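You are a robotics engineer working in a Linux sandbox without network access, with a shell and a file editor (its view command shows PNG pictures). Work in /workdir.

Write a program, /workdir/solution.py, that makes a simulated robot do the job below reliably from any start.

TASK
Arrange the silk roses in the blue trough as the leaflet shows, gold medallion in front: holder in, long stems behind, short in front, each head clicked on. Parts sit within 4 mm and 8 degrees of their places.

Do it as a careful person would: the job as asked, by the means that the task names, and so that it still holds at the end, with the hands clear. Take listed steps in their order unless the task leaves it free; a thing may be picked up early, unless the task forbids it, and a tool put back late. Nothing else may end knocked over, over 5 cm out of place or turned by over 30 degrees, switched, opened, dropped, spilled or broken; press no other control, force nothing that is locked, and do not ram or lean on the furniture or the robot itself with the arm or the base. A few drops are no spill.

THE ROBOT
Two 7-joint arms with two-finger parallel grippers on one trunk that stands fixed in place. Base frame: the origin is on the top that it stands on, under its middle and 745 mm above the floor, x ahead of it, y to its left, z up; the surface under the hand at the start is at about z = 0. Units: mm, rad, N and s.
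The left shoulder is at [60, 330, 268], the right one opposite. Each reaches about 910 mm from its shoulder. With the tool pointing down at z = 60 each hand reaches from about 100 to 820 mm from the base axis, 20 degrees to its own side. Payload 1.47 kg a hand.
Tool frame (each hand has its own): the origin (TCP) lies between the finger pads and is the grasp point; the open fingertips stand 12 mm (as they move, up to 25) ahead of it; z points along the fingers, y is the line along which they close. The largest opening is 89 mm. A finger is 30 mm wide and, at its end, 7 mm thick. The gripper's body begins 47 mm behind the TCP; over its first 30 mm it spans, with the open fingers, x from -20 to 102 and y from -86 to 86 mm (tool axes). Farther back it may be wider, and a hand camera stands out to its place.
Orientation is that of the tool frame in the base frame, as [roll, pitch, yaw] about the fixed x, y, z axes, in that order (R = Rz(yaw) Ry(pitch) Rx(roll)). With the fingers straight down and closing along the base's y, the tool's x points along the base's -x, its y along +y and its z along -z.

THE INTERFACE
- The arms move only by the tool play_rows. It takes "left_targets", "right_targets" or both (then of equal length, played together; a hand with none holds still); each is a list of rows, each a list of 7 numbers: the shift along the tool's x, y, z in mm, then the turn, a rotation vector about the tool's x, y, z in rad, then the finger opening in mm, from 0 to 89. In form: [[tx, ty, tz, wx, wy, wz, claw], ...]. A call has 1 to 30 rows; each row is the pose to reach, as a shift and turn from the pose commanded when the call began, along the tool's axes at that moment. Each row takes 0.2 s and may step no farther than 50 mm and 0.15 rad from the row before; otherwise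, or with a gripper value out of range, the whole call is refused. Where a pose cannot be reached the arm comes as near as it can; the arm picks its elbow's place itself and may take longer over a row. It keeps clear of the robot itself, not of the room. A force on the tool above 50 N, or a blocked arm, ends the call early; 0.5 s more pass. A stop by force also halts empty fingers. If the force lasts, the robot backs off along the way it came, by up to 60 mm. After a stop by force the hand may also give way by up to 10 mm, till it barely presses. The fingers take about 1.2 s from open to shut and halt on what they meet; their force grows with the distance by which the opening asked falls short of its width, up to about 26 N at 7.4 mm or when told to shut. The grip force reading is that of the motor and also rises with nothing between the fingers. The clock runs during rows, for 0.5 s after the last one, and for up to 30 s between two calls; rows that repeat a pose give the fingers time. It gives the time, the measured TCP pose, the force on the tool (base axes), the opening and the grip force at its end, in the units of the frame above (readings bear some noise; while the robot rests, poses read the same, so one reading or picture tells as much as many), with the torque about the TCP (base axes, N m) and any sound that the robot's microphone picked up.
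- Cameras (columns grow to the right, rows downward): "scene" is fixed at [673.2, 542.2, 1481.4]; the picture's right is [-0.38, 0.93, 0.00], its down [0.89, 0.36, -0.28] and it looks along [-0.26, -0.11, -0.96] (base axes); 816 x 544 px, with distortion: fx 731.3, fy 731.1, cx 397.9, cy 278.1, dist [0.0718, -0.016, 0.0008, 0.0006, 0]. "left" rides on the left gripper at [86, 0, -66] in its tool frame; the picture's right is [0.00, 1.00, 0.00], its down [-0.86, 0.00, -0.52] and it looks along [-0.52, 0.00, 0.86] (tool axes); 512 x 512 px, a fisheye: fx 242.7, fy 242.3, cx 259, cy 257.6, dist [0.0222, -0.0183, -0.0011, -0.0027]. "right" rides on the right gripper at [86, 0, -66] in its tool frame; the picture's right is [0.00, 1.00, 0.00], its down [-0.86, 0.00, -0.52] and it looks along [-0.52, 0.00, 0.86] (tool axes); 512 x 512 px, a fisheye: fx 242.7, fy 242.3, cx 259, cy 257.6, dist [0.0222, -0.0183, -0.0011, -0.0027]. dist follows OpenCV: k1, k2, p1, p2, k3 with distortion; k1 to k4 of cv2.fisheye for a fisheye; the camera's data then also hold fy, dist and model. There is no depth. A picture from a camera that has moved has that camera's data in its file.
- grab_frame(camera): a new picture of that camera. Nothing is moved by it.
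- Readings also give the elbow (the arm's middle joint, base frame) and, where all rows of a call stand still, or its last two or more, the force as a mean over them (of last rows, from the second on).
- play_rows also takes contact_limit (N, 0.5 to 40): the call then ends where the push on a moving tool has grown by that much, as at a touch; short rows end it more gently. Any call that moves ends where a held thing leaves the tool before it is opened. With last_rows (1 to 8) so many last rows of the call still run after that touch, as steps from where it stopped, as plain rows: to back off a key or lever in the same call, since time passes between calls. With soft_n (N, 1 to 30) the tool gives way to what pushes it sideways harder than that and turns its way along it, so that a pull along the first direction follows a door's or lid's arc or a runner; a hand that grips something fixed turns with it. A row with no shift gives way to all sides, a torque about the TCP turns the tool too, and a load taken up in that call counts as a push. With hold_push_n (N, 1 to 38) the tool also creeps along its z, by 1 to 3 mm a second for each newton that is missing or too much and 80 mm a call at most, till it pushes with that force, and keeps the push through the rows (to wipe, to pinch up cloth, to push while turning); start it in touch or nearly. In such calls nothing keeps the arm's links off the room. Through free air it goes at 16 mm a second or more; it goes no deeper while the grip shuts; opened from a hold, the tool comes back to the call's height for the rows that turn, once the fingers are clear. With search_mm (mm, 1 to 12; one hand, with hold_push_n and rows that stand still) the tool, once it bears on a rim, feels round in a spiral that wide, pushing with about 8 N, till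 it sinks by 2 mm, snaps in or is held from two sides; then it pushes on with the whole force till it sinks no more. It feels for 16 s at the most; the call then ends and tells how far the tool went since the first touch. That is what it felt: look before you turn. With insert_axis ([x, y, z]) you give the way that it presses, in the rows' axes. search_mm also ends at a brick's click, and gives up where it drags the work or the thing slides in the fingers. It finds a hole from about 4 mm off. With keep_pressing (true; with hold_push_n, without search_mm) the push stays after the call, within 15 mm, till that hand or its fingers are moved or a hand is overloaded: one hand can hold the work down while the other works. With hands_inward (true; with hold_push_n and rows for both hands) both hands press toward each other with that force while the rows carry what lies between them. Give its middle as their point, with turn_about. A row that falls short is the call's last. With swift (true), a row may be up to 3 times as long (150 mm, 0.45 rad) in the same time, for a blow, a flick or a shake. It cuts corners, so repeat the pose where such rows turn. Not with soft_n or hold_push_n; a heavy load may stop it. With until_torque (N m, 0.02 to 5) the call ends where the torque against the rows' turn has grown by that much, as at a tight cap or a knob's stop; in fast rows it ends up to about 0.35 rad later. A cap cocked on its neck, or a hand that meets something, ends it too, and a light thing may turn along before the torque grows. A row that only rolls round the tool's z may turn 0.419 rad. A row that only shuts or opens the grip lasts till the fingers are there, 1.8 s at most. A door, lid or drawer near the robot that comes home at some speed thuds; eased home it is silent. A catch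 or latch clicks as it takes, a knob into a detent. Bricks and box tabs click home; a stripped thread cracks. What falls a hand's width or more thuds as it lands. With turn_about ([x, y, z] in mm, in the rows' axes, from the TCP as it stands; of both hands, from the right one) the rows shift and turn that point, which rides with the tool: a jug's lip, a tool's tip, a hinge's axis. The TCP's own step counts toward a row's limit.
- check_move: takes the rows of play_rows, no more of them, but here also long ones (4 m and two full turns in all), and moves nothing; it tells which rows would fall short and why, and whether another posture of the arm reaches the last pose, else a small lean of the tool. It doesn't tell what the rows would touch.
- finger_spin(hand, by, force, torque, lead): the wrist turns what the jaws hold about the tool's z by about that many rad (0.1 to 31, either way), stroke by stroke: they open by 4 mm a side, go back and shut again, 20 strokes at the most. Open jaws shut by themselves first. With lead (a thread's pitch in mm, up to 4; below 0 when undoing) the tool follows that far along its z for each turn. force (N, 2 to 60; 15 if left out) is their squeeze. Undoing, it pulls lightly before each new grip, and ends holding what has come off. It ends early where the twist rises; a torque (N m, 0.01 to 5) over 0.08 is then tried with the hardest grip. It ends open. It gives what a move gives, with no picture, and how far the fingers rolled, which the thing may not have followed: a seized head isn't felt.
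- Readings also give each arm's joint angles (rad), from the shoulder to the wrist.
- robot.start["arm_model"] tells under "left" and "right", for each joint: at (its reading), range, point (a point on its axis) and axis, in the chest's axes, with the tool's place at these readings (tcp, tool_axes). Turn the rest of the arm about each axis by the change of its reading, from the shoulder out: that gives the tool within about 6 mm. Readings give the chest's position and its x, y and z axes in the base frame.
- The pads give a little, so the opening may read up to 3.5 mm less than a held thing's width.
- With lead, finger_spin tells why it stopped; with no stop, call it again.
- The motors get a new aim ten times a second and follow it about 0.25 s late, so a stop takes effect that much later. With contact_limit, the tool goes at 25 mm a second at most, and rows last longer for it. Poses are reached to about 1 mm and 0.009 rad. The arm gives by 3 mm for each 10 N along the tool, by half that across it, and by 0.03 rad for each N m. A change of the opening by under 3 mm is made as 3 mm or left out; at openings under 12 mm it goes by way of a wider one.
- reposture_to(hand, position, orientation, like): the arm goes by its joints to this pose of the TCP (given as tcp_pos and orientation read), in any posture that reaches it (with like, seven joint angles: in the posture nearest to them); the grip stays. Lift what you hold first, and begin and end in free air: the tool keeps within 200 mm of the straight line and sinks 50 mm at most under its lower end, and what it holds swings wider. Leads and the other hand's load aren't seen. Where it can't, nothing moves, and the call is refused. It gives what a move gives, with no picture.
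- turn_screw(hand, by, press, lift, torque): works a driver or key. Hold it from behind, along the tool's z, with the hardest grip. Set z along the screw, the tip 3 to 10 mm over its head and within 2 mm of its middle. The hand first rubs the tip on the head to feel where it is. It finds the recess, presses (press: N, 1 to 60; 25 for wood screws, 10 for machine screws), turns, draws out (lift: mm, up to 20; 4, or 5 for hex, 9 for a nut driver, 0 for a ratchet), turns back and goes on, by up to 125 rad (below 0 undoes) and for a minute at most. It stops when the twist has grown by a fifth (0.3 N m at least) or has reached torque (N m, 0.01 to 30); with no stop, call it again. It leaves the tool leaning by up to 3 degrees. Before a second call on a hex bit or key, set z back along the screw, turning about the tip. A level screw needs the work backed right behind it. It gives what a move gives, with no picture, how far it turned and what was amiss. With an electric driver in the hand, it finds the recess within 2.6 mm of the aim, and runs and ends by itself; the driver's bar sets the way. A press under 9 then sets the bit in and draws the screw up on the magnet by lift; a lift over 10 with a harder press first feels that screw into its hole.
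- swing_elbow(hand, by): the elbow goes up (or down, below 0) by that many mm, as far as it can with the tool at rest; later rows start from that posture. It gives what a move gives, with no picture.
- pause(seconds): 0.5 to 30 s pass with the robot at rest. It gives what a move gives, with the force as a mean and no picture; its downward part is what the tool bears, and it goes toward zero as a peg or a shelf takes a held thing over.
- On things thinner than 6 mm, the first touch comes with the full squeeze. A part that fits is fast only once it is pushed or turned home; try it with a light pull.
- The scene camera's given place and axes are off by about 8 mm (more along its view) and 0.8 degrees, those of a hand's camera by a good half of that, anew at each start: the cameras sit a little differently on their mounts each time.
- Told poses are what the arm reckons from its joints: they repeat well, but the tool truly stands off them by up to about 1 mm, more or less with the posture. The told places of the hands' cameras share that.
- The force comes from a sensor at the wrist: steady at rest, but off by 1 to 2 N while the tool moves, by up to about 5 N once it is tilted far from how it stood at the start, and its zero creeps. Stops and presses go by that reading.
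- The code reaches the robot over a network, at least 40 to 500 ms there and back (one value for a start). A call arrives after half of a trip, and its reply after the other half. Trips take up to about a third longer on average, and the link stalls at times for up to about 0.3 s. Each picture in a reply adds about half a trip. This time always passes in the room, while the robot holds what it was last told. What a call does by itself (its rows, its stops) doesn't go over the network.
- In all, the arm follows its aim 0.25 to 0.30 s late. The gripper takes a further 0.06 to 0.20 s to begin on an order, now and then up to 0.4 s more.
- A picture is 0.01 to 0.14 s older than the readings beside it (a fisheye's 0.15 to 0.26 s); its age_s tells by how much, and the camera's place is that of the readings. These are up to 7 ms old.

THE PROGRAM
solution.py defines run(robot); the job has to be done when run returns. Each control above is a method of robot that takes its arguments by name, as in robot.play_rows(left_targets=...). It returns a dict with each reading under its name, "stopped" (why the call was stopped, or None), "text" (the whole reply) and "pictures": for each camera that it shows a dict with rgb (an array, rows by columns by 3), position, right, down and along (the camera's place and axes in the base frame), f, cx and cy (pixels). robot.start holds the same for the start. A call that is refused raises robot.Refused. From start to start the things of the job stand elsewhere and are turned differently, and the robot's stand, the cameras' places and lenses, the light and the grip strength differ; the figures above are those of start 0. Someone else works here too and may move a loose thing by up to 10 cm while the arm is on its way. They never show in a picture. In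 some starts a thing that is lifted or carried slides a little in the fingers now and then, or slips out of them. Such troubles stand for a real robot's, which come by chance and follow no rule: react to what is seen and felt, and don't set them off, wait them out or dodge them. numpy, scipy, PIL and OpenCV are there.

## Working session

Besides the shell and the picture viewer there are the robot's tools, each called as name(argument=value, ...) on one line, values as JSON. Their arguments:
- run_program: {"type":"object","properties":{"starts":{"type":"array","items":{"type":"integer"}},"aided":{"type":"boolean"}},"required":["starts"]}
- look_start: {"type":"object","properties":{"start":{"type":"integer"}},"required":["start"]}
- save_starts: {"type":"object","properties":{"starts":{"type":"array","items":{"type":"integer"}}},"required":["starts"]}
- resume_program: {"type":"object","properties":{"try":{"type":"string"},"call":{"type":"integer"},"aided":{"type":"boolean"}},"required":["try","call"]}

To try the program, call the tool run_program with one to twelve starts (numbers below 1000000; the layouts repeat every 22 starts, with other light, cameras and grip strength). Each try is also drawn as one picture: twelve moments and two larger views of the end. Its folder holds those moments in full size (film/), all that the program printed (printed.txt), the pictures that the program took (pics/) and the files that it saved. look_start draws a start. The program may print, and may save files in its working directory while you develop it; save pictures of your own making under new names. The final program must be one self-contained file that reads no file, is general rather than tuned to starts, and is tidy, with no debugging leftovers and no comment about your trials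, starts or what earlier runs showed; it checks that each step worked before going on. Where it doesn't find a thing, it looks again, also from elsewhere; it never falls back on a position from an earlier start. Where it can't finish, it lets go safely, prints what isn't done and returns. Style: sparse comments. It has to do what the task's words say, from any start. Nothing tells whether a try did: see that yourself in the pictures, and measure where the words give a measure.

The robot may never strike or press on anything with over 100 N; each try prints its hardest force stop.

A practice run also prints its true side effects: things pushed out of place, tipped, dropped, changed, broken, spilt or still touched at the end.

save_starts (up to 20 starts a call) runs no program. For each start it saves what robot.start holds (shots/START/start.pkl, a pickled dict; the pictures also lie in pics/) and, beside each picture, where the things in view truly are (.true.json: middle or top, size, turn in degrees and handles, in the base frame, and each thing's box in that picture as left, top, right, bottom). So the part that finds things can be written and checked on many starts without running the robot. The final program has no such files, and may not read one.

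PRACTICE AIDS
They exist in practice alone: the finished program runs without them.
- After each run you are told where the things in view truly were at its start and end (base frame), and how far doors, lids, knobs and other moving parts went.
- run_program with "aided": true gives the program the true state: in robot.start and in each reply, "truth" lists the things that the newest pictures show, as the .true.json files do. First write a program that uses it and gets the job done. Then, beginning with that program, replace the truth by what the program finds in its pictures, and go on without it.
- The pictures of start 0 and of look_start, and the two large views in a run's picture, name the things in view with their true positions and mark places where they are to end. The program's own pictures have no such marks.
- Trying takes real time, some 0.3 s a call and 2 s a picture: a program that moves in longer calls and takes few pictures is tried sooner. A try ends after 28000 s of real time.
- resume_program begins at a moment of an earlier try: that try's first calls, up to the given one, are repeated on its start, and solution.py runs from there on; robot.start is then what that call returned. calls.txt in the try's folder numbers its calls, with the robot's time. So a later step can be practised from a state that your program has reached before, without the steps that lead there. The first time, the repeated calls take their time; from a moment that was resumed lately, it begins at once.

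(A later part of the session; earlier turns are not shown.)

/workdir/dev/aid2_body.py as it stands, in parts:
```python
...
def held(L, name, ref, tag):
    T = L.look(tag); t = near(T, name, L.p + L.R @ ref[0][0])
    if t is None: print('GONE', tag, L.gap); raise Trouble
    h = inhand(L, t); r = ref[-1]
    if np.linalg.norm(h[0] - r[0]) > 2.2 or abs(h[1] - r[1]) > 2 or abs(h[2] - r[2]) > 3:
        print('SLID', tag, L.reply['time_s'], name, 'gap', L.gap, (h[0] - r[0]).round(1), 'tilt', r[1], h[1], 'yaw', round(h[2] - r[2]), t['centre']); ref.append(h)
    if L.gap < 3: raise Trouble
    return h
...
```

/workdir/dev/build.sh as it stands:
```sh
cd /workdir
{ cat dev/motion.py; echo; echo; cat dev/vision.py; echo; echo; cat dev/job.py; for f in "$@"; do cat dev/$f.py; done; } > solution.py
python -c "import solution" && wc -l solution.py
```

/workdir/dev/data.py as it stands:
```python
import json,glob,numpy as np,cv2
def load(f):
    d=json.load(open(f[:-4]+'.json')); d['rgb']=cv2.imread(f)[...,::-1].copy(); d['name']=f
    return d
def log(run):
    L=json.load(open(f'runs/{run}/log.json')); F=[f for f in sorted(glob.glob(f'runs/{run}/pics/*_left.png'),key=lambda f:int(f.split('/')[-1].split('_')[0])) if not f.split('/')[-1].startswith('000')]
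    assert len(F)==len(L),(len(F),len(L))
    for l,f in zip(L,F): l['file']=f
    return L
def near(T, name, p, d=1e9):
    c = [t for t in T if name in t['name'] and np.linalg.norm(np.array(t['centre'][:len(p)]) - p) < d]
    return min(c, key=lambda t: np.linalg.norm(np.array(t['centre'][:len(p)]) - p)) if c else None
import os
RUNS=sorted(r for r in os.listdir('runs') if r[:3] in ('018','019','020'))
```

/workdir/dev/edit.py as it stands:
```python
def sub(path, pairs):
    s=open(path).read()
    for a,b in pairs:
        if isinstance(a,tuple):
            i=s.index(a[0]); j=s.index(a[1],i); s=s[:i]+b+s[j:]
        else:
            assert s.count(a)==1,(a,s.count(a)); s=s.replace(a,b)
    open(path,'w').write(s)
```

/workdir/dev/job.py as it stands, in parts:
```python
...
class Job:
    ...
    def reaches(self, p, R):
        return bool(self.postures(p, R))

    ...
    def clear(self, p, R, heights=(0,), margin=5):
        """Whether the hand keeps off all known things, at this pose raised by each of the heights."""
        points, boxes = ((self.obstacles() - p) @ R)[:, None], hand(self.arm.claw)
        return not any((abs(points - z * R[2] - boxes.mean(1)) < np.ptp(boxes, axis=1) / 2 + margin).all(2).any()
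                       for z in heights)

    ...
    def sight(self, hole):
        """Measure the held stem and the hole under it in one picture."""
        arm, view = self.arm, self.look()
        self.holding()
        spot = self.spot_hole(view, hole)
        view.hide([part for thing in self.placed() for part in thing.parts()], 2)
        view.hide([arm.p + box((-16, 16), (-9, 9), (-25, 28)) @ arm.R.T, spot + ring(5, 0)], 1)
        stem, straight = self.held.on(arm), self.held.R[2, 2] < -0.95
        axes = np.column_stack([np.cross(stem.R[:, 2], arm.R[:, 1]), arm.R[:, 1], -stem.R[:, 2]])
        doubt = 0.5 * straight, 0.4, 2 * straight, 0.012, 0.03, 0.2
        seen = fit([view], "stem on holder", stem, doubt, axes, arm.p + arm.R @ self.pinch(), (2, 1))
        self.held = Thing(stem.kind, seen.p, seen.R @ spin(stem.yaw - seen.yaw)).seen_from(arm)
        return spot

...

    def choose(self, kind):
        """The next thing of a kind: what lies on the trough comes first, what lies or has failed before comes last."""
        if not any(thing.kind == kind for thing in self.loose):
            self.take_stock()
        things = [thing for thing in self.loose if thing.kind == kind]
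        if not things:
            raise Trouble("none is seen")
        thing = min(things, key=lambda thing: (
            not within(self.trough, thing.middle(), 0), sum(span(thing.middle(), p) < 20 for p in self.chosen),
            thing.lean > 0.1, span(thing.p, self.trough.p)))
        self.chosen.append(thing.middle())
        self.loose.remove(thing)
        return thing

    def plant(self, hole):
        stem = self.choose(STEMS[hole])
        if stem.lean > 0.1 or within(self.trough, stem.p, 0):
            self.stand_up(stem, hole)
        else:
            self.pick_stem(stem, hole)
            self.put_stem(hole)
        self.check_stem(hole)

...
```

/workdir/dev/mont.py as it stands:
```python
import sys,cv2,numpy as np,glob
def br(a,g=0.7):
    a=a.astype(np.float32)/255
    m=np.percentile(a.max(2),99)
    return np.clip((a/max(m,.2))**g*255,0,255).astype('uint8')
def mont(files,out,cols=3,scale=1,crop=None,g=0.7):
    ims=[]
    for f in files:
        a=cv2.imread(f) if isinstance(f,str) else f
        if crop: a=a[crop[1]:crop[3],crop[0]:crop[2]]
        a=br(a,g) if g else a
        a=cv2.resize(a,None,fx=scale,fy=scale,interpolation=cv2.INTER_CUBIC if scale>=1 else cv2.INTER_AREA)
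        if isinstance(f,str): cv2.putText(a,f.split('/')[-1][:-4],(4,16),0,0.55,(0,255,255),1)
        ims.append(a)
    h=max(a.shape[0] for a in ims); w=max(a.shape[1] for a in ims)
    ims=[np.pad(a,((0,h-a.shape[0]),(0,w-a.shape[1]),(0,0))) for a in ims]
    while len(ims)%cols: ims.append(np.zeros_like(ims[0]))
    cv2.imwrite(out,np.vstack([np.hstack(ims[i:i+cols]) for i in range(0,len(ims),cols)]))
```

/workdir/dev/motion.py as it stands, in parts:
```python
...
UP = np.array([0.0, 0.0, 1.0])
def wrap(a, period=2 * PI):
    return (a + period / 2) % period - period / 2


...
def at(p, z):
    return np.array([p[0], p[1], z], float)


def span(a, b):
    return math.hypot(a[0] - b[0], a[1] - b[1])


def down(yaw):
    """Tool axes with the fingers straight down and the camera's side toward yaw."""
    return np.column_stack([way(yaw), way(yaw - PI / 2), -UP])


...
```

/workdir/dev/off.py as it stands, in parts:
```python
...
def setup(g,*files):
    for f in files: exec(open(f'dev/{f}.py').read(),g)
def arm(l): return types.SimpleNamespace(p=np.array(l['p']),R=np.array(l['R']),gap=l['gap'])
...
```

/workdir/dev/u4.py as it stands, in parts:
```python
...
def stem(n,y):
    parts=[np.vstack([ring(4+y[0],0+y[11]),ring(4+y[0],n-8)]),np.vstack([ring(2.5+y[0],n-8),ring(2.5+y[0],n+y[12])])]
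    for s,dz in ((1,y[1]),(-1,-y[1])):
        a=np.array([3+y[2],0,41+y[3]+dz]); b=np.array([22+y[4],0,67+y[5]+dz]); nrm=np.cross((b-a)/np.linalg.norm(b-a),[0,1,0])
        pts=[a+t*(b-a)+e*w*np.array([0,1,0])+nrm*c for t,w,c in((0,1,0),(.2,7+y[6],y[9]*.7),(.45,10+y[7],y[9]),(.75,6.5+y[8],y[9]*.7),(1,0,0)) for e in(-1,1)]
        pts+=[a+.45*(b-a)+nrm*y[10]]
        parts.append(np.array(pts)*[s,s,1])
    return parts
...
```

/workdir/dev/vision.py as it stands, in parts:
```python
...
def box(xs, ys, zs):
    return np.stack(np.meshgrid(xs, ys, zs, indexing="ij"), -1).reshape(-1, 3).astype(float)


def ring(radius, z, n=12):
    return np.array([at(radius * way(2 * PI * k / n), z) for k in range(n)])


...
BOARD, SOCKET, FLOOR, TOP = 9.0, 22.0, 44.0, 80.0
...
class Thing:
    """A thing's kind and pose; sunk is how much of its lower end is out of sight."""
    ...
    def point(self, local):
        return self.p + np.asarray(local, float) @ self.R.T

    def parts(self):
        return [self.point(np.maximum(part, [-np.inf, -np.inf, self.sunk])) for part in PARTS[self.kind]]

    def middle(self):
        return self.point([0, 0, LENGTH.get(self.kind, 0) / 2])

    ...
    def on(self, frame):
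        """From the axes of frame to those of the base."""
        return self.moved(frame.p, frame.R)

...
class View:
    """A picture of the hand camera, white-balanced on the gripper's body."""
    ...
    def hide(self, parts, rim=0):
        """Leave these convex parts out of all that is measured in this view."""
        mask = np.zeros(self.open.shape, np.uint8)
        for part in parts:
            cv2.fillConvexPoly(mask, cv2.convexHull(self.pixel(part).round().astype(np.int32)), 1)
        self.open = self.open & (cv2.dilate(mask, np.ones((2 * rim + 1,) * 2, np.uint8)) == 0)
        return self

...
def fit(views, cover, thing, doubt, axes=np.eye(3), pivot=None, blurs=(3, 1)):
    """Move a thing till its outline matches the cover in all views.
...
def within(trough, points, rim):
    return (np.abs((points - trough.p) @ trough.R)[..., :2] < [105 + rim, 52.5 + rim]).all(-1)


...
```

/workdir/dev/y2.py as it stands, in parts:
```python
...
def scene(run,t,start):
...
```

```bash
cd /workdir && cat dev/off.py && cat > dev/z1.py <<'EOF'
from off import *
import glob
setup(globals(),'motion','vision','job')
S=[]
for d in sorted(glob.glob('runs/04[2345]_*')):
    run=d.split('/')[1]
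    try: L=log(run)
    except Exception as e: continue
    prev=''
    for l in L:
        if l['tag'].startswith('sight') and not prev.startswith('sight') and l['held'] and np.array(l['held'][2])[2,2]>-0.95: S.append((run,l))
        prev=l['tag']
print(len(S))
def one(run,l,doubt):
    a=arm(l); v=View(load(l['file']),a,np.array(l['mount'])); k,p,R=l['held']; held=Thing(k,p,np.array(R)); s=held.on(a)
    placed=[Thing(k,p,np.array(R)) for k,p,R in l['placed']]
    v.hide([part for t in placed for part in t.parts()],2)
    v.hide([a.p + box((-16, 16), (-9, 9), (-25, 28)) @ a.R.T, at(s.p,TOP) + ring(5, 0)], 1)
    pinch=held.point([0, 0, (15 * UP - held.p) @ held.R[:, 2]])
    axes = np.column_stack([np.cross(s.R[:, 2], a.R[:, 1]), a.R[:, 1], -s.R[:, 2]])
    T=[u for u in l['truth'] if 'rose stem' in u['name']]; u=min(T,key=lambda u:np.linalg.norm(s.middle()-u['centre']))
    out=[]
    for db in doubt:
        r=fit([v],'stem on holder',s,db,axes,a.p+a.R@pinch,(2,1))
        d=(r.p-s.p)@axes
        out.append('%5.1f %5.1f l%4.1f s%.2f'%(d[0],d[2],math.degrees(r.lean),r.share))
    print(run[:11].ljust(11),k[0],'%2d'%u['tilt'],'c %4.0f %4.0f'%tuple(((u['centre']-s.middle())@axes)[[0,2]]),' | '.join(out))
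for run,l in S: one(run,l,[(0,0.4,3,0.012,0.03,0.2),(0,0.4,4,0.012,0.01,0.2),(0,0.4,4,0.012,0,0.2)])
EOF
python dev/z1.py 2>&1 | tail -80
```

```text
import sys,itertools,time,pickle; sys.path.insert(0,'dev')
from data import *
from mont import *
import types
np.set_printoptions(precision=2,suppress=True,linewidth=170)
def setup(g,*files):
    for f in files: exec(open(f'dev/{f}.py').read(),g)
def arm(l): return types.SimpleNamespace(p=np.array(l['p']),R=np.array(l['R']),gap=l['gap'])
def wb(v): 
    n=np.dstack([np.exp(v.b),np.ones_like(v.b),np.exp(v.r)])*v.light[...,None]
    return np.clip(n**.8*200,0,255).astype('u1')
cm=lambda a,lo,hi: cv2.applyColorMap((np.clip((a-lo)/(hi-lo),0,1)*255).astype('u1'),cv2.COLORMAP_TURBO)
53
042_start1  l  0 c   -1   -1  -5.6  -1.0 l 4.1 s0.59 |  -2.9  -2.3 l 2.2 s0.58 |   0.1  -8.7 l 0.5 s0.65
042_start13 l  1 c   -1   -3  -5.3  -3.1 l 3.7 s0.83 |  -3.6  -3.6 l 2.5 s0.82 |   0.0  -4.9 l 0.5 s0.79
042_start13 l  1 c   -2   -2  -5.5  -2.5 l 4.0 s0.79 |  -4.4  -2.7 l 3.3 s0.79 |  -0.1  -3.1 l 1.0 s0.76
042_start14 l 21 c   -8   -6 -31.8 -10.7 l22.0 s0.79 |  -1.9 -28.9 l 1.1 s0.71 |  -0.0 -30.2 l 0.2 s0.71
042_start14 l  5 c   -4   -3  -1.2  -3.6 l 2.4 s0.82 |  -0.7  -3.6 l 2.3 s0.82 |  -0.2  -3.8 l 2.2 s0.81
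042_start14 s  1 c   -2   -2  12.3  -3.3 l 8.7 s0.68 |   2.6  -1.8 l 2.1 s0.64 |   0.0  -1.6 l 0.4 s0.61
042_start17 s  1 c   -2   -3  -3.4  -4.1 l 2.3 s0.83 |  -2.7  -4.2 l 1.8 s0.83 |  -0.0  -4.6 l 0.1 s0.81
042_start2  l  1 c   -2   -3  -5.2  -2.0 l 3.5 s0.79 |  -3.9  -2.2 l 2.6 s0.79 |   0.0  -2.6 l 0.1 s0.77
042_start5  l  1 c   -2    0  -9.1   3.8 l 6.4 s0.80 |  -5.4   3.0 l 3.8 s0.78 |   0.0   1.9 l 0.4 s0.75
043_start10 s  1 c   -1   -2  -3.9  -1.9 l 2.5 s0.83 |  -3.5  -1.9 l 2.2 s0.83 |  -0.0  -2.4 l 0.4 s0.81
043_start11 l  1 c   -1   -2  -6.0  -1.6 l 4.2 s0.73 |  -2.8  -2.0 l 2.0 s0.72 |  -0.0  -2.3 l 0.1 s0.70
043_start16 l  0 c   -2   -1  -5.1  -0.8 l 3.6 s0.75 |  -3.9  -1.0 l 2.9 s0.75 |   0.0  -1.6 l 1.3 s0.73
043_start16 s  0 c   -2   -3   7.3  -5.2 l 4.9 s0.88 |   1.5  -4.0 l 1.0 s0.86 |   0.1  -3.8 l 0.4 s0.86
043_start16 s  1 c   -1   -3  -1.6  -3.3 l 2.9 s0.92 |  -0.4  -3.6 l 2.6 s0.91 |   0.5  -3.8 l 2.6 s0.91
043_start17 l  0 c   -3   -3  -6.5  -2.6 l 4.8 s0.74 |  -4.5  -2.9 l 3.5 s0.74 |   0.2  -3.3 l 1.8 s0.71
043_start17 l  1 c   -2   -2  -5.9  -1.4 l 4.5 s0.74 |  -5.0  -1.6 l 4.0 s0.74 |   0.1  -2.0 l 2.3 s0.71
043_start17 s  1 c   -2   -1  10.6  -2.8 l 7.5 s0.73 |   3.1  -1.6 l 2.7 s0.71 |   0.1  -1.3 l 2.0 s0.70
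043_start20 s  1 c   -2   -3   9.3  -4.6 l 6.6 s0.69 |   1.7  -3.6 l 1.3 s0.69 |   0.0  -3.4 l 0.3 s0.68
043_start20 s  0 c   -2   -2   9.6  -3.9 l 6.8 s0.70 |   1.4  -3.0 l 1.1 s0.71 |  -0.0  -2.8 l 0.4 s0.71
043_start3  l  0 c   -1   -2  -5.6  -1.8 l 4.2 s0.77 |  -4.6  -2.0 l 3.6 s0.76 |   0.1  -2.4 l 1.8 s0.73
043_start3  s  1 c   -2   -2   1.6  -2.8 l 2.3 s0.67 |  -0.6  -2.9 l 1.9 s0.69 |   0.2  -2.9 l 1.8 s0.69
043_start8  l  0 c   -2   -2  -7.0  -1.8 l 4.8 s0.78 |  -3.5  -2.1 l 2.4 s0.76 |  -0.0  -2.5 l 0.3 s0.74
043_start9  l  0 c   -3   -2  -6.5  -2.7 l 4.7 s0.78 |  -4.4  -3.1 l 3.4 s0.78 |   0.1  -4.0 l 1.5 s0.74
043_start9  s  1 c   -2   -2   8.4  -3.3 l 5.8 s0.76 |   2.1  -2.3 l 1.8 s0.72 |   0.0  -2.2 l 1.2 s0.72
044_start0  l  0 c   -2   -2  -6.1  -2.8 l 4.2 s0.69 |  -4.8  -3.0 l 3.4 s0.69 |  -0.1  -3.4 l 0.8 s0.66
044_start0  l  1 c   -2   -3  -7.2  -2.5 l 5.5 s0.72 |  -4.0  -3.4 l 3.3 s0.71 |   0.1  -4.2 l 1.0 s0.69
044_start10 l  1 c   -1   -2  -2.7  -1.5 l 1.8 s0.76 |  -2.9  -1.5 l 2.0 s0.77 |  -0.0  -1.8 l 0.9 s0.75
044_start10 s  0 c   -1   -2  -4.8  -1.2 l 3.0 s0.83 |  -3.5  -1.5 l 2.0 s0.83 |   0.0  -1.9 l 0.5 s0.80
044_start18 l  0 c   -3   -1  -6.5  -1.0 l 4.5 s0.70 |  -4.3  -1.4 l 3.0 s0.69 |   0.1  -1.9 l 1.4 s0.67
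044_start18 l  2 c   -3   -2  -3.3  -2.1 l 3.2 s0.84 |  -2.0  -2.4 l 2.6 s0.84 |  -0.1  -3.1 l 2.3 s0.83
044_start33 s  1 c   -2   -1   2.4  -5.9 l 1.7 s0.82 |   1.9  -5.8 l 1.4 s0.82 |  -0.0  -5.2 l 0.2 s0.82
044_start36 l  9 c   -6   -1 -15.0  -5.0 l10.6 s0.78 | -10.0  -5.5 l 7.2 s0.75 |   0.2  -6.3 l 0.7 s0.66
044_start36 l  1 c   -1   -2  -9.7   1.5 l 6.5 s0.73 |  -5.9   0.6 l 3.9 s0.70 |   0.1  -0.4 l 0.4 s0.67
044_start4  s  1 c   -2   -3   8.9  -4.7 l 6.0 s0.70 |   0.8  -3.8 l 1.3 s0.70 |  -0.1  -3.7 l 1.3 s0.70
044_start42 l  1 c   -2   -3  -7.2  -1.3 l 5.0 s0.77 |  -5.6  -1.5 l 3.9 s0.76 |  -0.1  -2.1 l 0.8 s0.72
044_start42 s 32 c   -9   -3 -31.1  -3.1 l21.5 s0.60 | -15.5   0.7 l10.4 s0.49 |  -0.2  -0.8 l 1.4 s0.38
044_start42 s  1 c   -1   -1  12.9  -3.6 l 9.0 s0.71 |   2.0  -1.9 l 1.6 s0.68 |   0.0  -1.7 l 0.9 s0.68
044_start7  l  1 c   -3   -1  -5.9  -1.8 l 4.1 s0.77 |  -4.3  -2.1 l 3.0 s0.76 |   0.0  -2.5 l 0.6 s0.73
044_start7  l  1 c   -3   -1  -5.5  -2.3 l 3.8 s0.79 |  -4.3  -2.4 l 2.9 s0.78 |  -0.0  -2.8 l 1.1 s0.75
044_start7  s  1 c   -2   -3  -1.6  -3.5 l 3.0 s0.91 |  -0.8  -3.6 l 2.9 s0.91 |   0.6  -3.9 l 2.8 s0.90
045_start1  l  0 c   -2   -2  -6.8  -2.9 l 4.9 s0.67 |  -4.5  -4.3 l 3.3 s0.66 |   0.0 -10.0 l 0.5 s0.72
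045_start1  s  1 c   -1   -2   0.4  -2.7 l 0.4 s0.48 |   2.0  -3.0 l 1.4 s0.47 |   0.0  -2.7 l 0.1 s0.47
045_start12 l  0 c   -2   -2  -3.8  -1.2 l 2.4 s0.79 |  -3.2  -1.3 l 2.0 s0.79 |  -0.0  -1.6 l 0.5 s0.77
045_start19 l 21 c  -14   -3 -33.5 -10.2 l23.8 s0.78 | -11.0  -7.1 l 7.7 s0.55 |   0.2  -8.5 l 1.2 s0.47
045_start36 l  0 c   -2   -2  -5.6  -1.6 l 3.9 s0.70 |  -4.4  -1.9 l 3.1 s0.70 |  -0.0  -5.3 l 1.2 s0.70
045_start36 l  1 c   -1   -3  -5.6  -1.8 l 4.1 s0.70 |  -4.2  -2.0 l 3.2 s0.69 |  -0.2  -2.7 l 1.4 s0.67
045_start36 s  2 c   -1   -2  18.4  -4.3 l12.9 s0.61 |   2.8  -1.6 l 2.8 s0.55 |  -0.4  -1.4 l 2.3 s0.56
045_start38 s  2 c   -2   -3   3.7  -3.1 l 3.2 s0.75 |   0.9  -2.9 l 2.2 s0.76 |  -0.1  -2.7 l 2.2 s0.76
045_start42 l  1 c   -1   -2  -6.7  -2.0 l 4.7 s0.76 |  -6.1  -2.0 l 4.3 s0.76 |  -0.0  -2.7 l 0.5 s0.71
045_start42 s  1 c   -1   -3  -1.1  -2.9 l 0.9 s0.74 |   0.0  -3.0 l 0.4 s0.73 |   0.1  -3.0 l 0.4 s0.74
045_start6  l  1 c   -2   -1  -6.6  -1.7 l 4.8 s0.73 |  -4.7  -1.9 l 3.6 s0.72 |   0.1  -2.7 l 1.5 s0.69
045_start7  l  1 c   -2   -2  -5.3  -0.8 l 3.6 s0.78 |  -4.4  -0.9 l 3.1 s0.78 |  -0.0  -1.3 l 1.0 s0.76
045_start7  s  2 c   -4   -2   3.1  -2.3 l 2.3 s0.82 |   0.1  -2.1 l 1.6 s0.82 |  -0.0  -2.0 l 1.6 s0.82
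```

```bash
cd /workdir && cat dev/y2.py | head -30; grep -n "TROUBLE" runs/045_start42/dbg.txt | head -20; grep -B12 "TROUBLE the hand touched" runs/045_start42/dbg.txt | head -30 | cut -c1-220
```

```text
from off import *
setup(globals(),'motion','vision','job')
def scene(run,t,start):
    L=log(run); l0=[l for l in L if l['t']<=t]; T={}
    st=pickle.load(open(f'shots/{start}/start.pkl','rb'))
    job=Job(types.SimpleNamespace(start=st,Refused=KeyError))
    T=[]
    for l in l0[::-1]:
        if l['tag'].startswith('survey<take'): T+=[u for u in l['truth'] if u not in T]
        elif T: break
    g=lambda k:[t for t in T if k in t['name']]
    job.trough=Thing('trough',at(g('trough')[0]['centre'],0),spin(np.radians(g('trough')[0]['yaw']))); b=g('board')[0]
    board=Thing('b',at(b['centre'],0),spin(np.radians(b['yaw'])))
    job.board=board.moved(0,spin(PI*(board.R[:,1]@(board.p-job.arm.chain.shoulder)>0)),board.p); job.arm.chain.ahead=-job.board.R[:,1]
    job.stems={n:Thing(k,p,np.array(R),36).seen_from(job.trough) for n,(k,p,R) in enumerate(l0[-1]['placed'])}
    job.loose=[Thing('red',at(u['centre'],52)) for u in g('silk')]+[Thing(u['name'].split()[0],at(u['centre'],9),spin(np.radians(u['yaw'])),22) for u in g('rose stem') if u['tilt']<3 and u['centre'][2]<80]
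    job.arm.claw=16; job.arm.wrist=-1
    return job
def stem_at(kind,mid,b,lean):
    z=math.sin(math.radians(lean))*way(math.radians(b))+math.cos(math.radians(lean))*UP
    return lying(np.array(mid,float),z,[kind])[1]
def why(job,p,R):
    return dict(wall=round((p-330*R[:,2]-job.board.p)@job.board.R[:,1]),clear=job.clear(p,R,range(7,170,20)),lo=[np.sign(q[5]) for q in job.arm.chain.postures(p,R)],hi=[np.sign(q[5]) for q in job.arm.chain.postures(at(p,CRUISE),R)])
if __name__=='__main__':
    job=scene('042_start11',520,11)
    for s in (stem_at('long',[424.1,250.5,18],90,90),stem_at('long',[425.36,248.56,19.75],88,95)):
        p,R=next(grips(s)); print(p,why(job,p,R))
    job=scene('042_start8',380,8)
    for p,R in grips(stem_at('long',[250.9,442.4,20.4],-89,95)):
        w=why(job,p,R)
102: 322.2 TROUBLE it slipped out of the fingers (long)
206: 707.5 TROUBLE it slipped out of the fingers (short)
256: 896.4 TROUBLE it slipped out of the fingers (short)
271: 952.2 TROUBLE the hand touched something
288:1011.8 TROUBLE the hand touched something
303:1064.9 TROUBLE the hand touched something
318:1118.2 TROUBLE the hand touched something
333:1178.1 TROUBLE the hand touched something
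354:1264.2 TROUBLE the hand touched something
369:1322.3 TROUBLE the hand touched something
386:1379.5 TROUBLE the hand touched something
401:1437.6 TROUBLE the hand touched something
 907.2 look 87 survey<take_stock [372.3 160.4 275. ] 2.38 88.8
 909.4 look 88 survey<take_stock [509.8 217.6 274.8] 2.38 88.8
 911.9 look 89 survey<take_stock [561.1 355.4 274.6] 2.38 88.8
 923.3 look 90 survey<take_stock [698.3 414.4 274.2] 2.38 88.8
 923.3   fit best_fit short [333.94 124.68   7.11] d [2.61 1.16 0.13] dyaw 2.8 share 0.87 err [-0.26  0.76 -2.43] yaw -0.5 tilt 2.4/0
 923.3 take_stock [('short', [334.0, 123.0, 54.0], 0.0), 7]
 923.3 TRUE []
 941.9 look 91 pick_stem<plant [333.7 124.7 229.7] -3.01 24.4
 941.9 study short [333.39 122.1    7.11] yaw 141.4 share 0.90 err [-0.61  0.1  -2.39] yaw -0.6 tilt 0.0/0
 948.3 look 92 pick_stem<plant [333.6 122.  142.2] 2.81 24.4
 948.3 study short [333.82 121.83   8.36] yaw 142.1 share 0.90 err [-0.18 -0.17 -1.14] yaw 0.1 tilt 0.0/0
 952.2   X [333.8 122.4 110.3] [-1.4  1.2  1.6] ["stopped in row 4 (left hand): the force on the tool changed by as much as was asked; the commanded pose now lies on the row's line, as far along as the tool got"]
 952.2 TROUBLE the hand touched something
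--
 967.7 look 97 survey<take_stock [484.  306.2 275. ] 2.38 88.8
 977.3 look 98 survey<take_stock [605.5 346.  274. ] 2.38 88.8
 979.9 look 99 survey<take_stock [640.6 467.7 274.5] 2.38 88.8
 979.9   fit best_fit short [332.88 124.12   8.81] d [-1.51  0.39  1.04] dyaw 1.3 share 0.87 err [-0.75  0.79 -0.71] yaw 0.1 tilt 1.7/0
 979.9   fit best_fit short [369.15 230.28  69.93] d [ 2.61 -3.63 -1.76] dyaw 1.1 share 0.39 err [ 3.79 -7.58  3.32] yaw -179.3 tilt 27.1/0
 979.9 take_stock [('short', [333.0, 123.0, 55.0], 0.0), 7]
 979.9 TRUE []
1001.5 look 100 pick_stem<plant [332.7 124.2 229.9] -3.0 23.5
1001.5 study short [332.81 121.96   8.81] yaw 141.5 share 0.89 err [-1.19 -0.04 -0.69] yaw -0.5 tilt 0.0/0
1007.9 look 101 pick_stem<plant [333.1 121.4 143.6] 2.82 23.5
1007.9 study short [333.53 121.92   8.85] yaw 142.3 share 0.89 err [-0.47 -0.08 -0.65] yaw 0.3 tilt 0.0/0
1011.8   X [332.6 121.6 110.2] [-1.   1.1  1. ] ["stopped in row 4 (left hand): the force on the tool changed by as much as was asked; the commanded pose now lies on the row's line, as far along as the tool got"]
1011.8 TROUBLE the hand touched something
--
1022.7 look 104 survey<take_stock [386.6 147.3 275.2] 2.37 88.8
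1024.9 look 105 survey<take_stock [524.4 203.7 274.5] 2.37 88.8
```

```bash
cd /workdir && ls shots | tr '\n' ' '; cat > dev/z2.py <<'EOF'
import y2
from y2 import *
job=scene('045_start42',930,20)
job.arm.claw=24
print(job.trough.p,job.trough.yaw,[(t.kind,t.p) for t in job.placed()],[(t.kind,t.p) for t in job.loose])
job.loose=[t for t in job.loose if t.kind=='red']
yaw=math.radians(142)
for a in np.radians(np.arange(0,360,20)):
    print(round(math.degrees(a)),round(wrap(yaw+a),2),[job.clear(at((333.8,122),101),down(yaw+a),margin=m) for m in (5,0,-5)],job.reaches(at((333.8,122),230),down(yaw+a)))
EOF
python dev/z2.py; ls runs/045_start42/pics | tail -3; python - <<'EOF'
import json
L=json.load(open('/workdir/runs/045_start42/log.json'))
print([(t['name'],t['centre'],t['tilt']) for t in L[92]['truth']])
EOF
```

```text
0 1 10 108 11 12 13 14 15 16 17 18 19 2 20 21 3 31 36 38 4 42 5 58 6 60 64 7 8 86 9 [388. 239.   0.] 0.8028514559173916 [('long', array([366.29, 260.41,  44.  ])), ('long', array([413.27, 306.13,  44.  ])), ('long', array([318.9 , 212.69,  44.  ])), ('short', array([406.44, 218.38,  44.  ])), ('short', array([452.33, 266.78,  44.  ]))] [('red', array([643., 349.,  52.])), ('red', array([500., 375.,  52.])), ('red', array([615., 492.,  52.])), ('red', array([586., 291.,  52.])), ('red', array([701., 408.,  52.])), ('red', array([558., 433.,  52.])), ('short', array([334., 122.,   9.]))]
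0 2.48 [False, False, False] True
20 2.83 [False, False, False] True
40 -3.11 [False, False, False] True
60 -2.76 [False, False, True] True
80 -2.41 [False, True, True] True
100 -2.06 [False, True, True] True
120 -1.71 [False, False, True] True
140 -1.36 [False, False, False] True
160 -1.01 [False, False, False] False
180 -0.66 [False, False, False] False
200 -0.31 [False, False, False] True
220 0.03 [False, False, False] True
240 0.38 [False, False, True] True
260 0.73 [False, True, True] True
280 1.08 [False, True, True] True
300 1.43 [False, False, True] True
320 1.78 [False, False, False] True
340 2.13 [False, False, False] True
784_left.png
789_left.json
789_left.png
[('blue flower trough', [388.0, 239.0, 47.0], 0), ('green stem holder', [387.0, 239.0, 70.0], 0), ('long rose stem', [321.0, 211.0, 108.0], 0), ('long rose stem', [413.0, 305.0, 108.0], 0), ('long rose stem', [367.0, 259.0, 108.0], 0), ('short rose stem', [334.0, 122.0, 56.0], 0), ('short rose stem', [453.0, 267.0, 91.0], 0), ('short rose stem', [407.0, 219.0, 91.0], 0), ('white silk rose', [643.0, 349.0, 42.0], 0), ('red silk rose', [500.0, 375.0, 42.0], 0), ('white silk rose', [615.0, 492.0, 42.0], 0), ('pink silk rose', [586.0, 291.0, 42.0], 0), ('yellow silk rose', [701.0, 408.0, 42.0], 0), ('pink silk rose', [558.0, 433.0, 42.0], 0), ('brown work board', [421.0, 208.0, 16.0], 0)]
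```

```bash
cd /workdir && grep -B12 -A12 "grip missed (holder)" runs/045_start19/dbg.txt | cut -c1-200; python - <<'EOF'
import json,glob,numpy as np
L=json.load(open('/workdir/runs/045_start19/log.json'))
for l in L[:30]: print(round(l['t']),l['tag'],[(t['centre'],t['yaw']) for t in l['truth'] if 'holder' in t['name']])
# nearest standing stem to trough in saved starts
out=[]
for d in sorted(glob.glob('/workdir/shots/*')):
    f=glob.glob(d+'/**/*scene*.true.json',recursive=True)
    if not f: continue
    T=json.load(open(f[0])); T=T if isinstance(T,list) else T.get('things',T)
    tr=[t for t in T if 'trough' in t['name']]
    if not tr: continue
    a=np.radians(tr[0]['yaw']); R=np.array([[np.cos(a),-np.sin(a)],[np.sin(a),np.cos(a)]])
    ds=[(np.abs((np.array(t['centre'][:2])-tr[0]['centre'][:2])@R)-[105,52.5]).max() for t in T if 'rose stem' in t['name']]
    out.append((d.split('/')[-1],round(min(ds))))
print(out)
EOF
```

```text
  55.6 look 14 prepare<g [435.6 216.8 165.4] 0.78 88.7
  55.6 calibrate 6 [  0.41  -0.48  -1.51 -13.51   6.17   5.16] 0.25595510895145984 err [0.49 0.48 0.  ] yaw 0.1 tilt 0.0/0
  55.6   fit refit_trough trough [350.03 190.51   0.  ] d [ 0.09 -0.65  0.  ] dyaw -1.1 share 0.97 err [ 1.03 -0.49  0.  ] yaw 0.1 tilt 0.0/0
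  59.6 look 15 track<approach [346.8 131.  214.4] 1.52 88.7
  59.6   fit refit_trough trough [349.37 190.12   0.  ] d [-0.66 -0.39  0.  ] dyaw -0.1 share 0.98 err [ 0.37 -0.88  0.  ] yaw 0.0 tilt 0.0/0
  59.6   fit refit_trough trough [349.37 190.12   0.  ] d [-0.66 -0.39  0.  ] dyaw -0.1 share 0.98 err [ 0.37 -0.88  0.  ] yaw 0.0 tilt 0.0/0
  62.7 look 16 find_front<prepare [413.1 187.1 214.9] -0.05 88.7
  62.7 prepare [  0.41  -0.48  -1.51 -13.51   6.17   5.16] trough [349.37 190.12   0.  ] 87.0
  66.7 look 17 track<approach [345.8 130.6 214.6] 1.52 88.7
  66.7   fit refit_trough trough [349.64 190.07   0.  ] d [ 0.26 -0.05  0.  ] dyaw -0.1 share 0.98 err [ 0.64 -0.93  0.  ] yaw -0.0 tilt 0.0/0
  66.7   fit refit_trough trough [349.64 190.07   0.  ] d [ 0.26 -0.05  0.  ] dyaw -0.1 share 0.98 err [ 0.64 -0.93  0.  ] yaw -0.0 tilt 0.0/0
  71.8 look 18 pick_holder<put_holder [493.7 183.1 149.8] 1.52 88.7
  79.3 TROUBLE the grip missed (holder)
  85.2 look 19 track<approach [346.1 130.3 215. ] 1.52 88.3
  85.2   fit refit_trough trough [349.51 189.93   0.  ] d [-0.12 -0.14  0.  ] dyaw 0.2 share 0.98 err [ 0.51 -1.07  0.  ] yaw 0.2 tilt 0.0/0
  85.2   fit refit_trough trough [349.51 189.93   0.  ] d [-0.12 -0.14  0.  ] dyaw 0.2 share 0.98 err [ 0.51 -1.07  0.  ] yaw 0.2 tilt 0.0/0
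  90.1 look 20 pick_holder<put_holder [494.  182.6 150.2] 1.52 88.3
  95.9 look 21 pick_holder<put_holder [496.8 115.2 149.5] 1.52 88.3
 101.9 take holder [ 0.06  0.   28.5 ] gap 9.9
 105.2 lift [ 0.   0.2 -1.4]
 105.2 look 22 track<put_holder [496.5 115.6 226.9] 1.51 9.9
 105.2   fit refit_trough trough [347.46 189.29   0.  ] d [-2.06 -0.64  0.  ] dyaw -0.8 share 0.98 err [-1.54 -1.71 -0.  ] yaw -0.6 tilt 0.0/0
 107.5 look 23 put_holder<g [349.5 189.9 228.2] 1.52 9.9
 107.5   fit put_holder holder [350.14 191.06 198.96] d [ 0.59  1.16 -0.74] dyaw -0.2 share 0.98 err [ 0.14  1.01 -1.04] yaw 0.4 tilt 0.3/0
 110.3 look 24 put_holder<g [348.7 188.8 178.7] 1.52 9.9
3 spot_board<g [([494.0, 183.0, 43.0], 87.0)]
5 spot_board<g [([494.0, 183.0, 43.0], 87.0)]
12 spot_board<g [([494.0, 183.0, 43.0], 87.0)]
14 survey<prepare [([494.0, 183.0, 43.0], 87.0)]
16 survey<prepare [([494.0, 183.0, 43.0], 87.0)]
31 survey<prepare [([494.0, 183.0, 43.0], 87.0)]
33 survey<prepare [([494.0, 183.0, 43.0], 87.0)]
35 survey<prepare [([494.0, 183.0, 43.0], 87.0)]
37 survey<prepare [([494.0, 183.0, 43.0], 87.0)]
39 prepare<g [([494.0, 183.0, 43.0], 87.0)]
43 prepare<g [([494.0, 183.0, 43.0], 87.0)]
45 prepare<g [([494.0, 183.0, 43.0], 87.0)]
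49 prepare<g [([494.0, 183.0, 43.0], 87.0)]
50 prepare<g [([494.0, 183.0, 43.0], 87.0)]
56 prepare<g [([494.0, 183.0, 43.0], 87.0)]
60 track<approach [([494.0, 183.0, 43.0], 87.0)]
63 find_front<prepare [([494.0, 183.0, 43.0], 87.0)]
67 track<approach [([494.0, 183.0, 43.0], 87.0)]
72 pick_holder<put_holder [([494.0, 183.0, 43.0], 87.0)]
85 track<approach [([496.0, 115.0, 43.0], 87.0)]
90 pick_holder<put_holder [([496.0, 115.0, 43.0], 87.0)]
96 pick_holder<put_holder [([496.0, 115.0, 43.0], 87.0)]
105 track<put_holder [([497.0, 116.0, 189.0], 86.0)]
108 put_holder<g [([350.0, 190.0, 190.0], 87.0)]
110 put_holder<g [([349.0, 189.0, 140.0], 87.0)]
126 track<approach [([348.0, 189.0, 70.0], 87.0)]
143 survey<take_stock [([348.0, 189.0, 70.0], 87.0)]
145 survey<take_stock [([348.0, 189.0, 70.0], 87.0)]
159 survey<take_stock [([348.0, 189.0, 70.0], 87.0)]
160 survey<take_stock [([348.0, 189.0, 70.0], 87.0)]
[('0', 59), ('1', 75), ('10', 91), ('108', 74), ('11', 27), ('12', 75), ('13', 74), ('14', 75), ('15', 91), ('16', 75), ('17', 74), ('18', 75), ('19', 75), ('2', 74), ('20', 74), ('21', 74), ('3', 74), ('31', 60), ('36', 75), ('38', 75), ('4', 75), ('42', 74), ('5', 74), ('58', 75), ('6', 82), ('60', 75), ('64', 74), ('7', 75), ('8', 75), ('86', 74), ('9', 60)]
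```

```bash
cd /workdir/dev && python - <<'EOF'
from edit import sub
sub('job.py', [
("""        doubt = 0.5 * straight, 0.4, 2 * straight, 0.012, 0.03, 0.2
        seen = fit([view], "stem on holder", stem, doubt, axes, arm.p + arm.R @ self.pinch(), (2, 1))
""", """        for pitch in (0.03, 0):
            doubt = 0.5 * straight, 0.4, 2.5, 0.012, pitch, 0.2
            seen = fit([view], "stem on holder", stem, doubt, axes, arm.p + arm.R @ self.pinch(), (2, 1))
            # In a slanted grip only a large sag can be told from a slide.
            if straight or (stem.p - seen.p) @ axes[:, 0] > 12:
                break
"""),
("""        thing = min(things, key=lambda thing: (
            not within(self.trough, thing.middle(), 0), sum(span(thing.middle(), p) < 20 for p in self.chosen),
            thing.lean > 0.1, span(thing.p, self.trough.p)))
""", """        thing = min(things, key=lambda thing: (
            not within(self.trough, thing.middle(), 0), self.tries(thing), thing.lean > 0.1,
            span(thing.p, self.trough.p)))
"""),
("""    def choose(self, kind):""", """    def tries(self, thing):
        return sum(span(thing.middle(), p) < 20 for p in self.chosen)

    def choose(self, kind):"""),
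("if stem.lean > 0.1 or within(self.trough, stem.p, 0):", "if stem.lean > 0.1 or within(self.trough, stem.p, 15) or self.tries(stem) > 2:"),
])
EOF
cd .. && sh dev/build.sh dbg
```

```text
1393 solution.py
```

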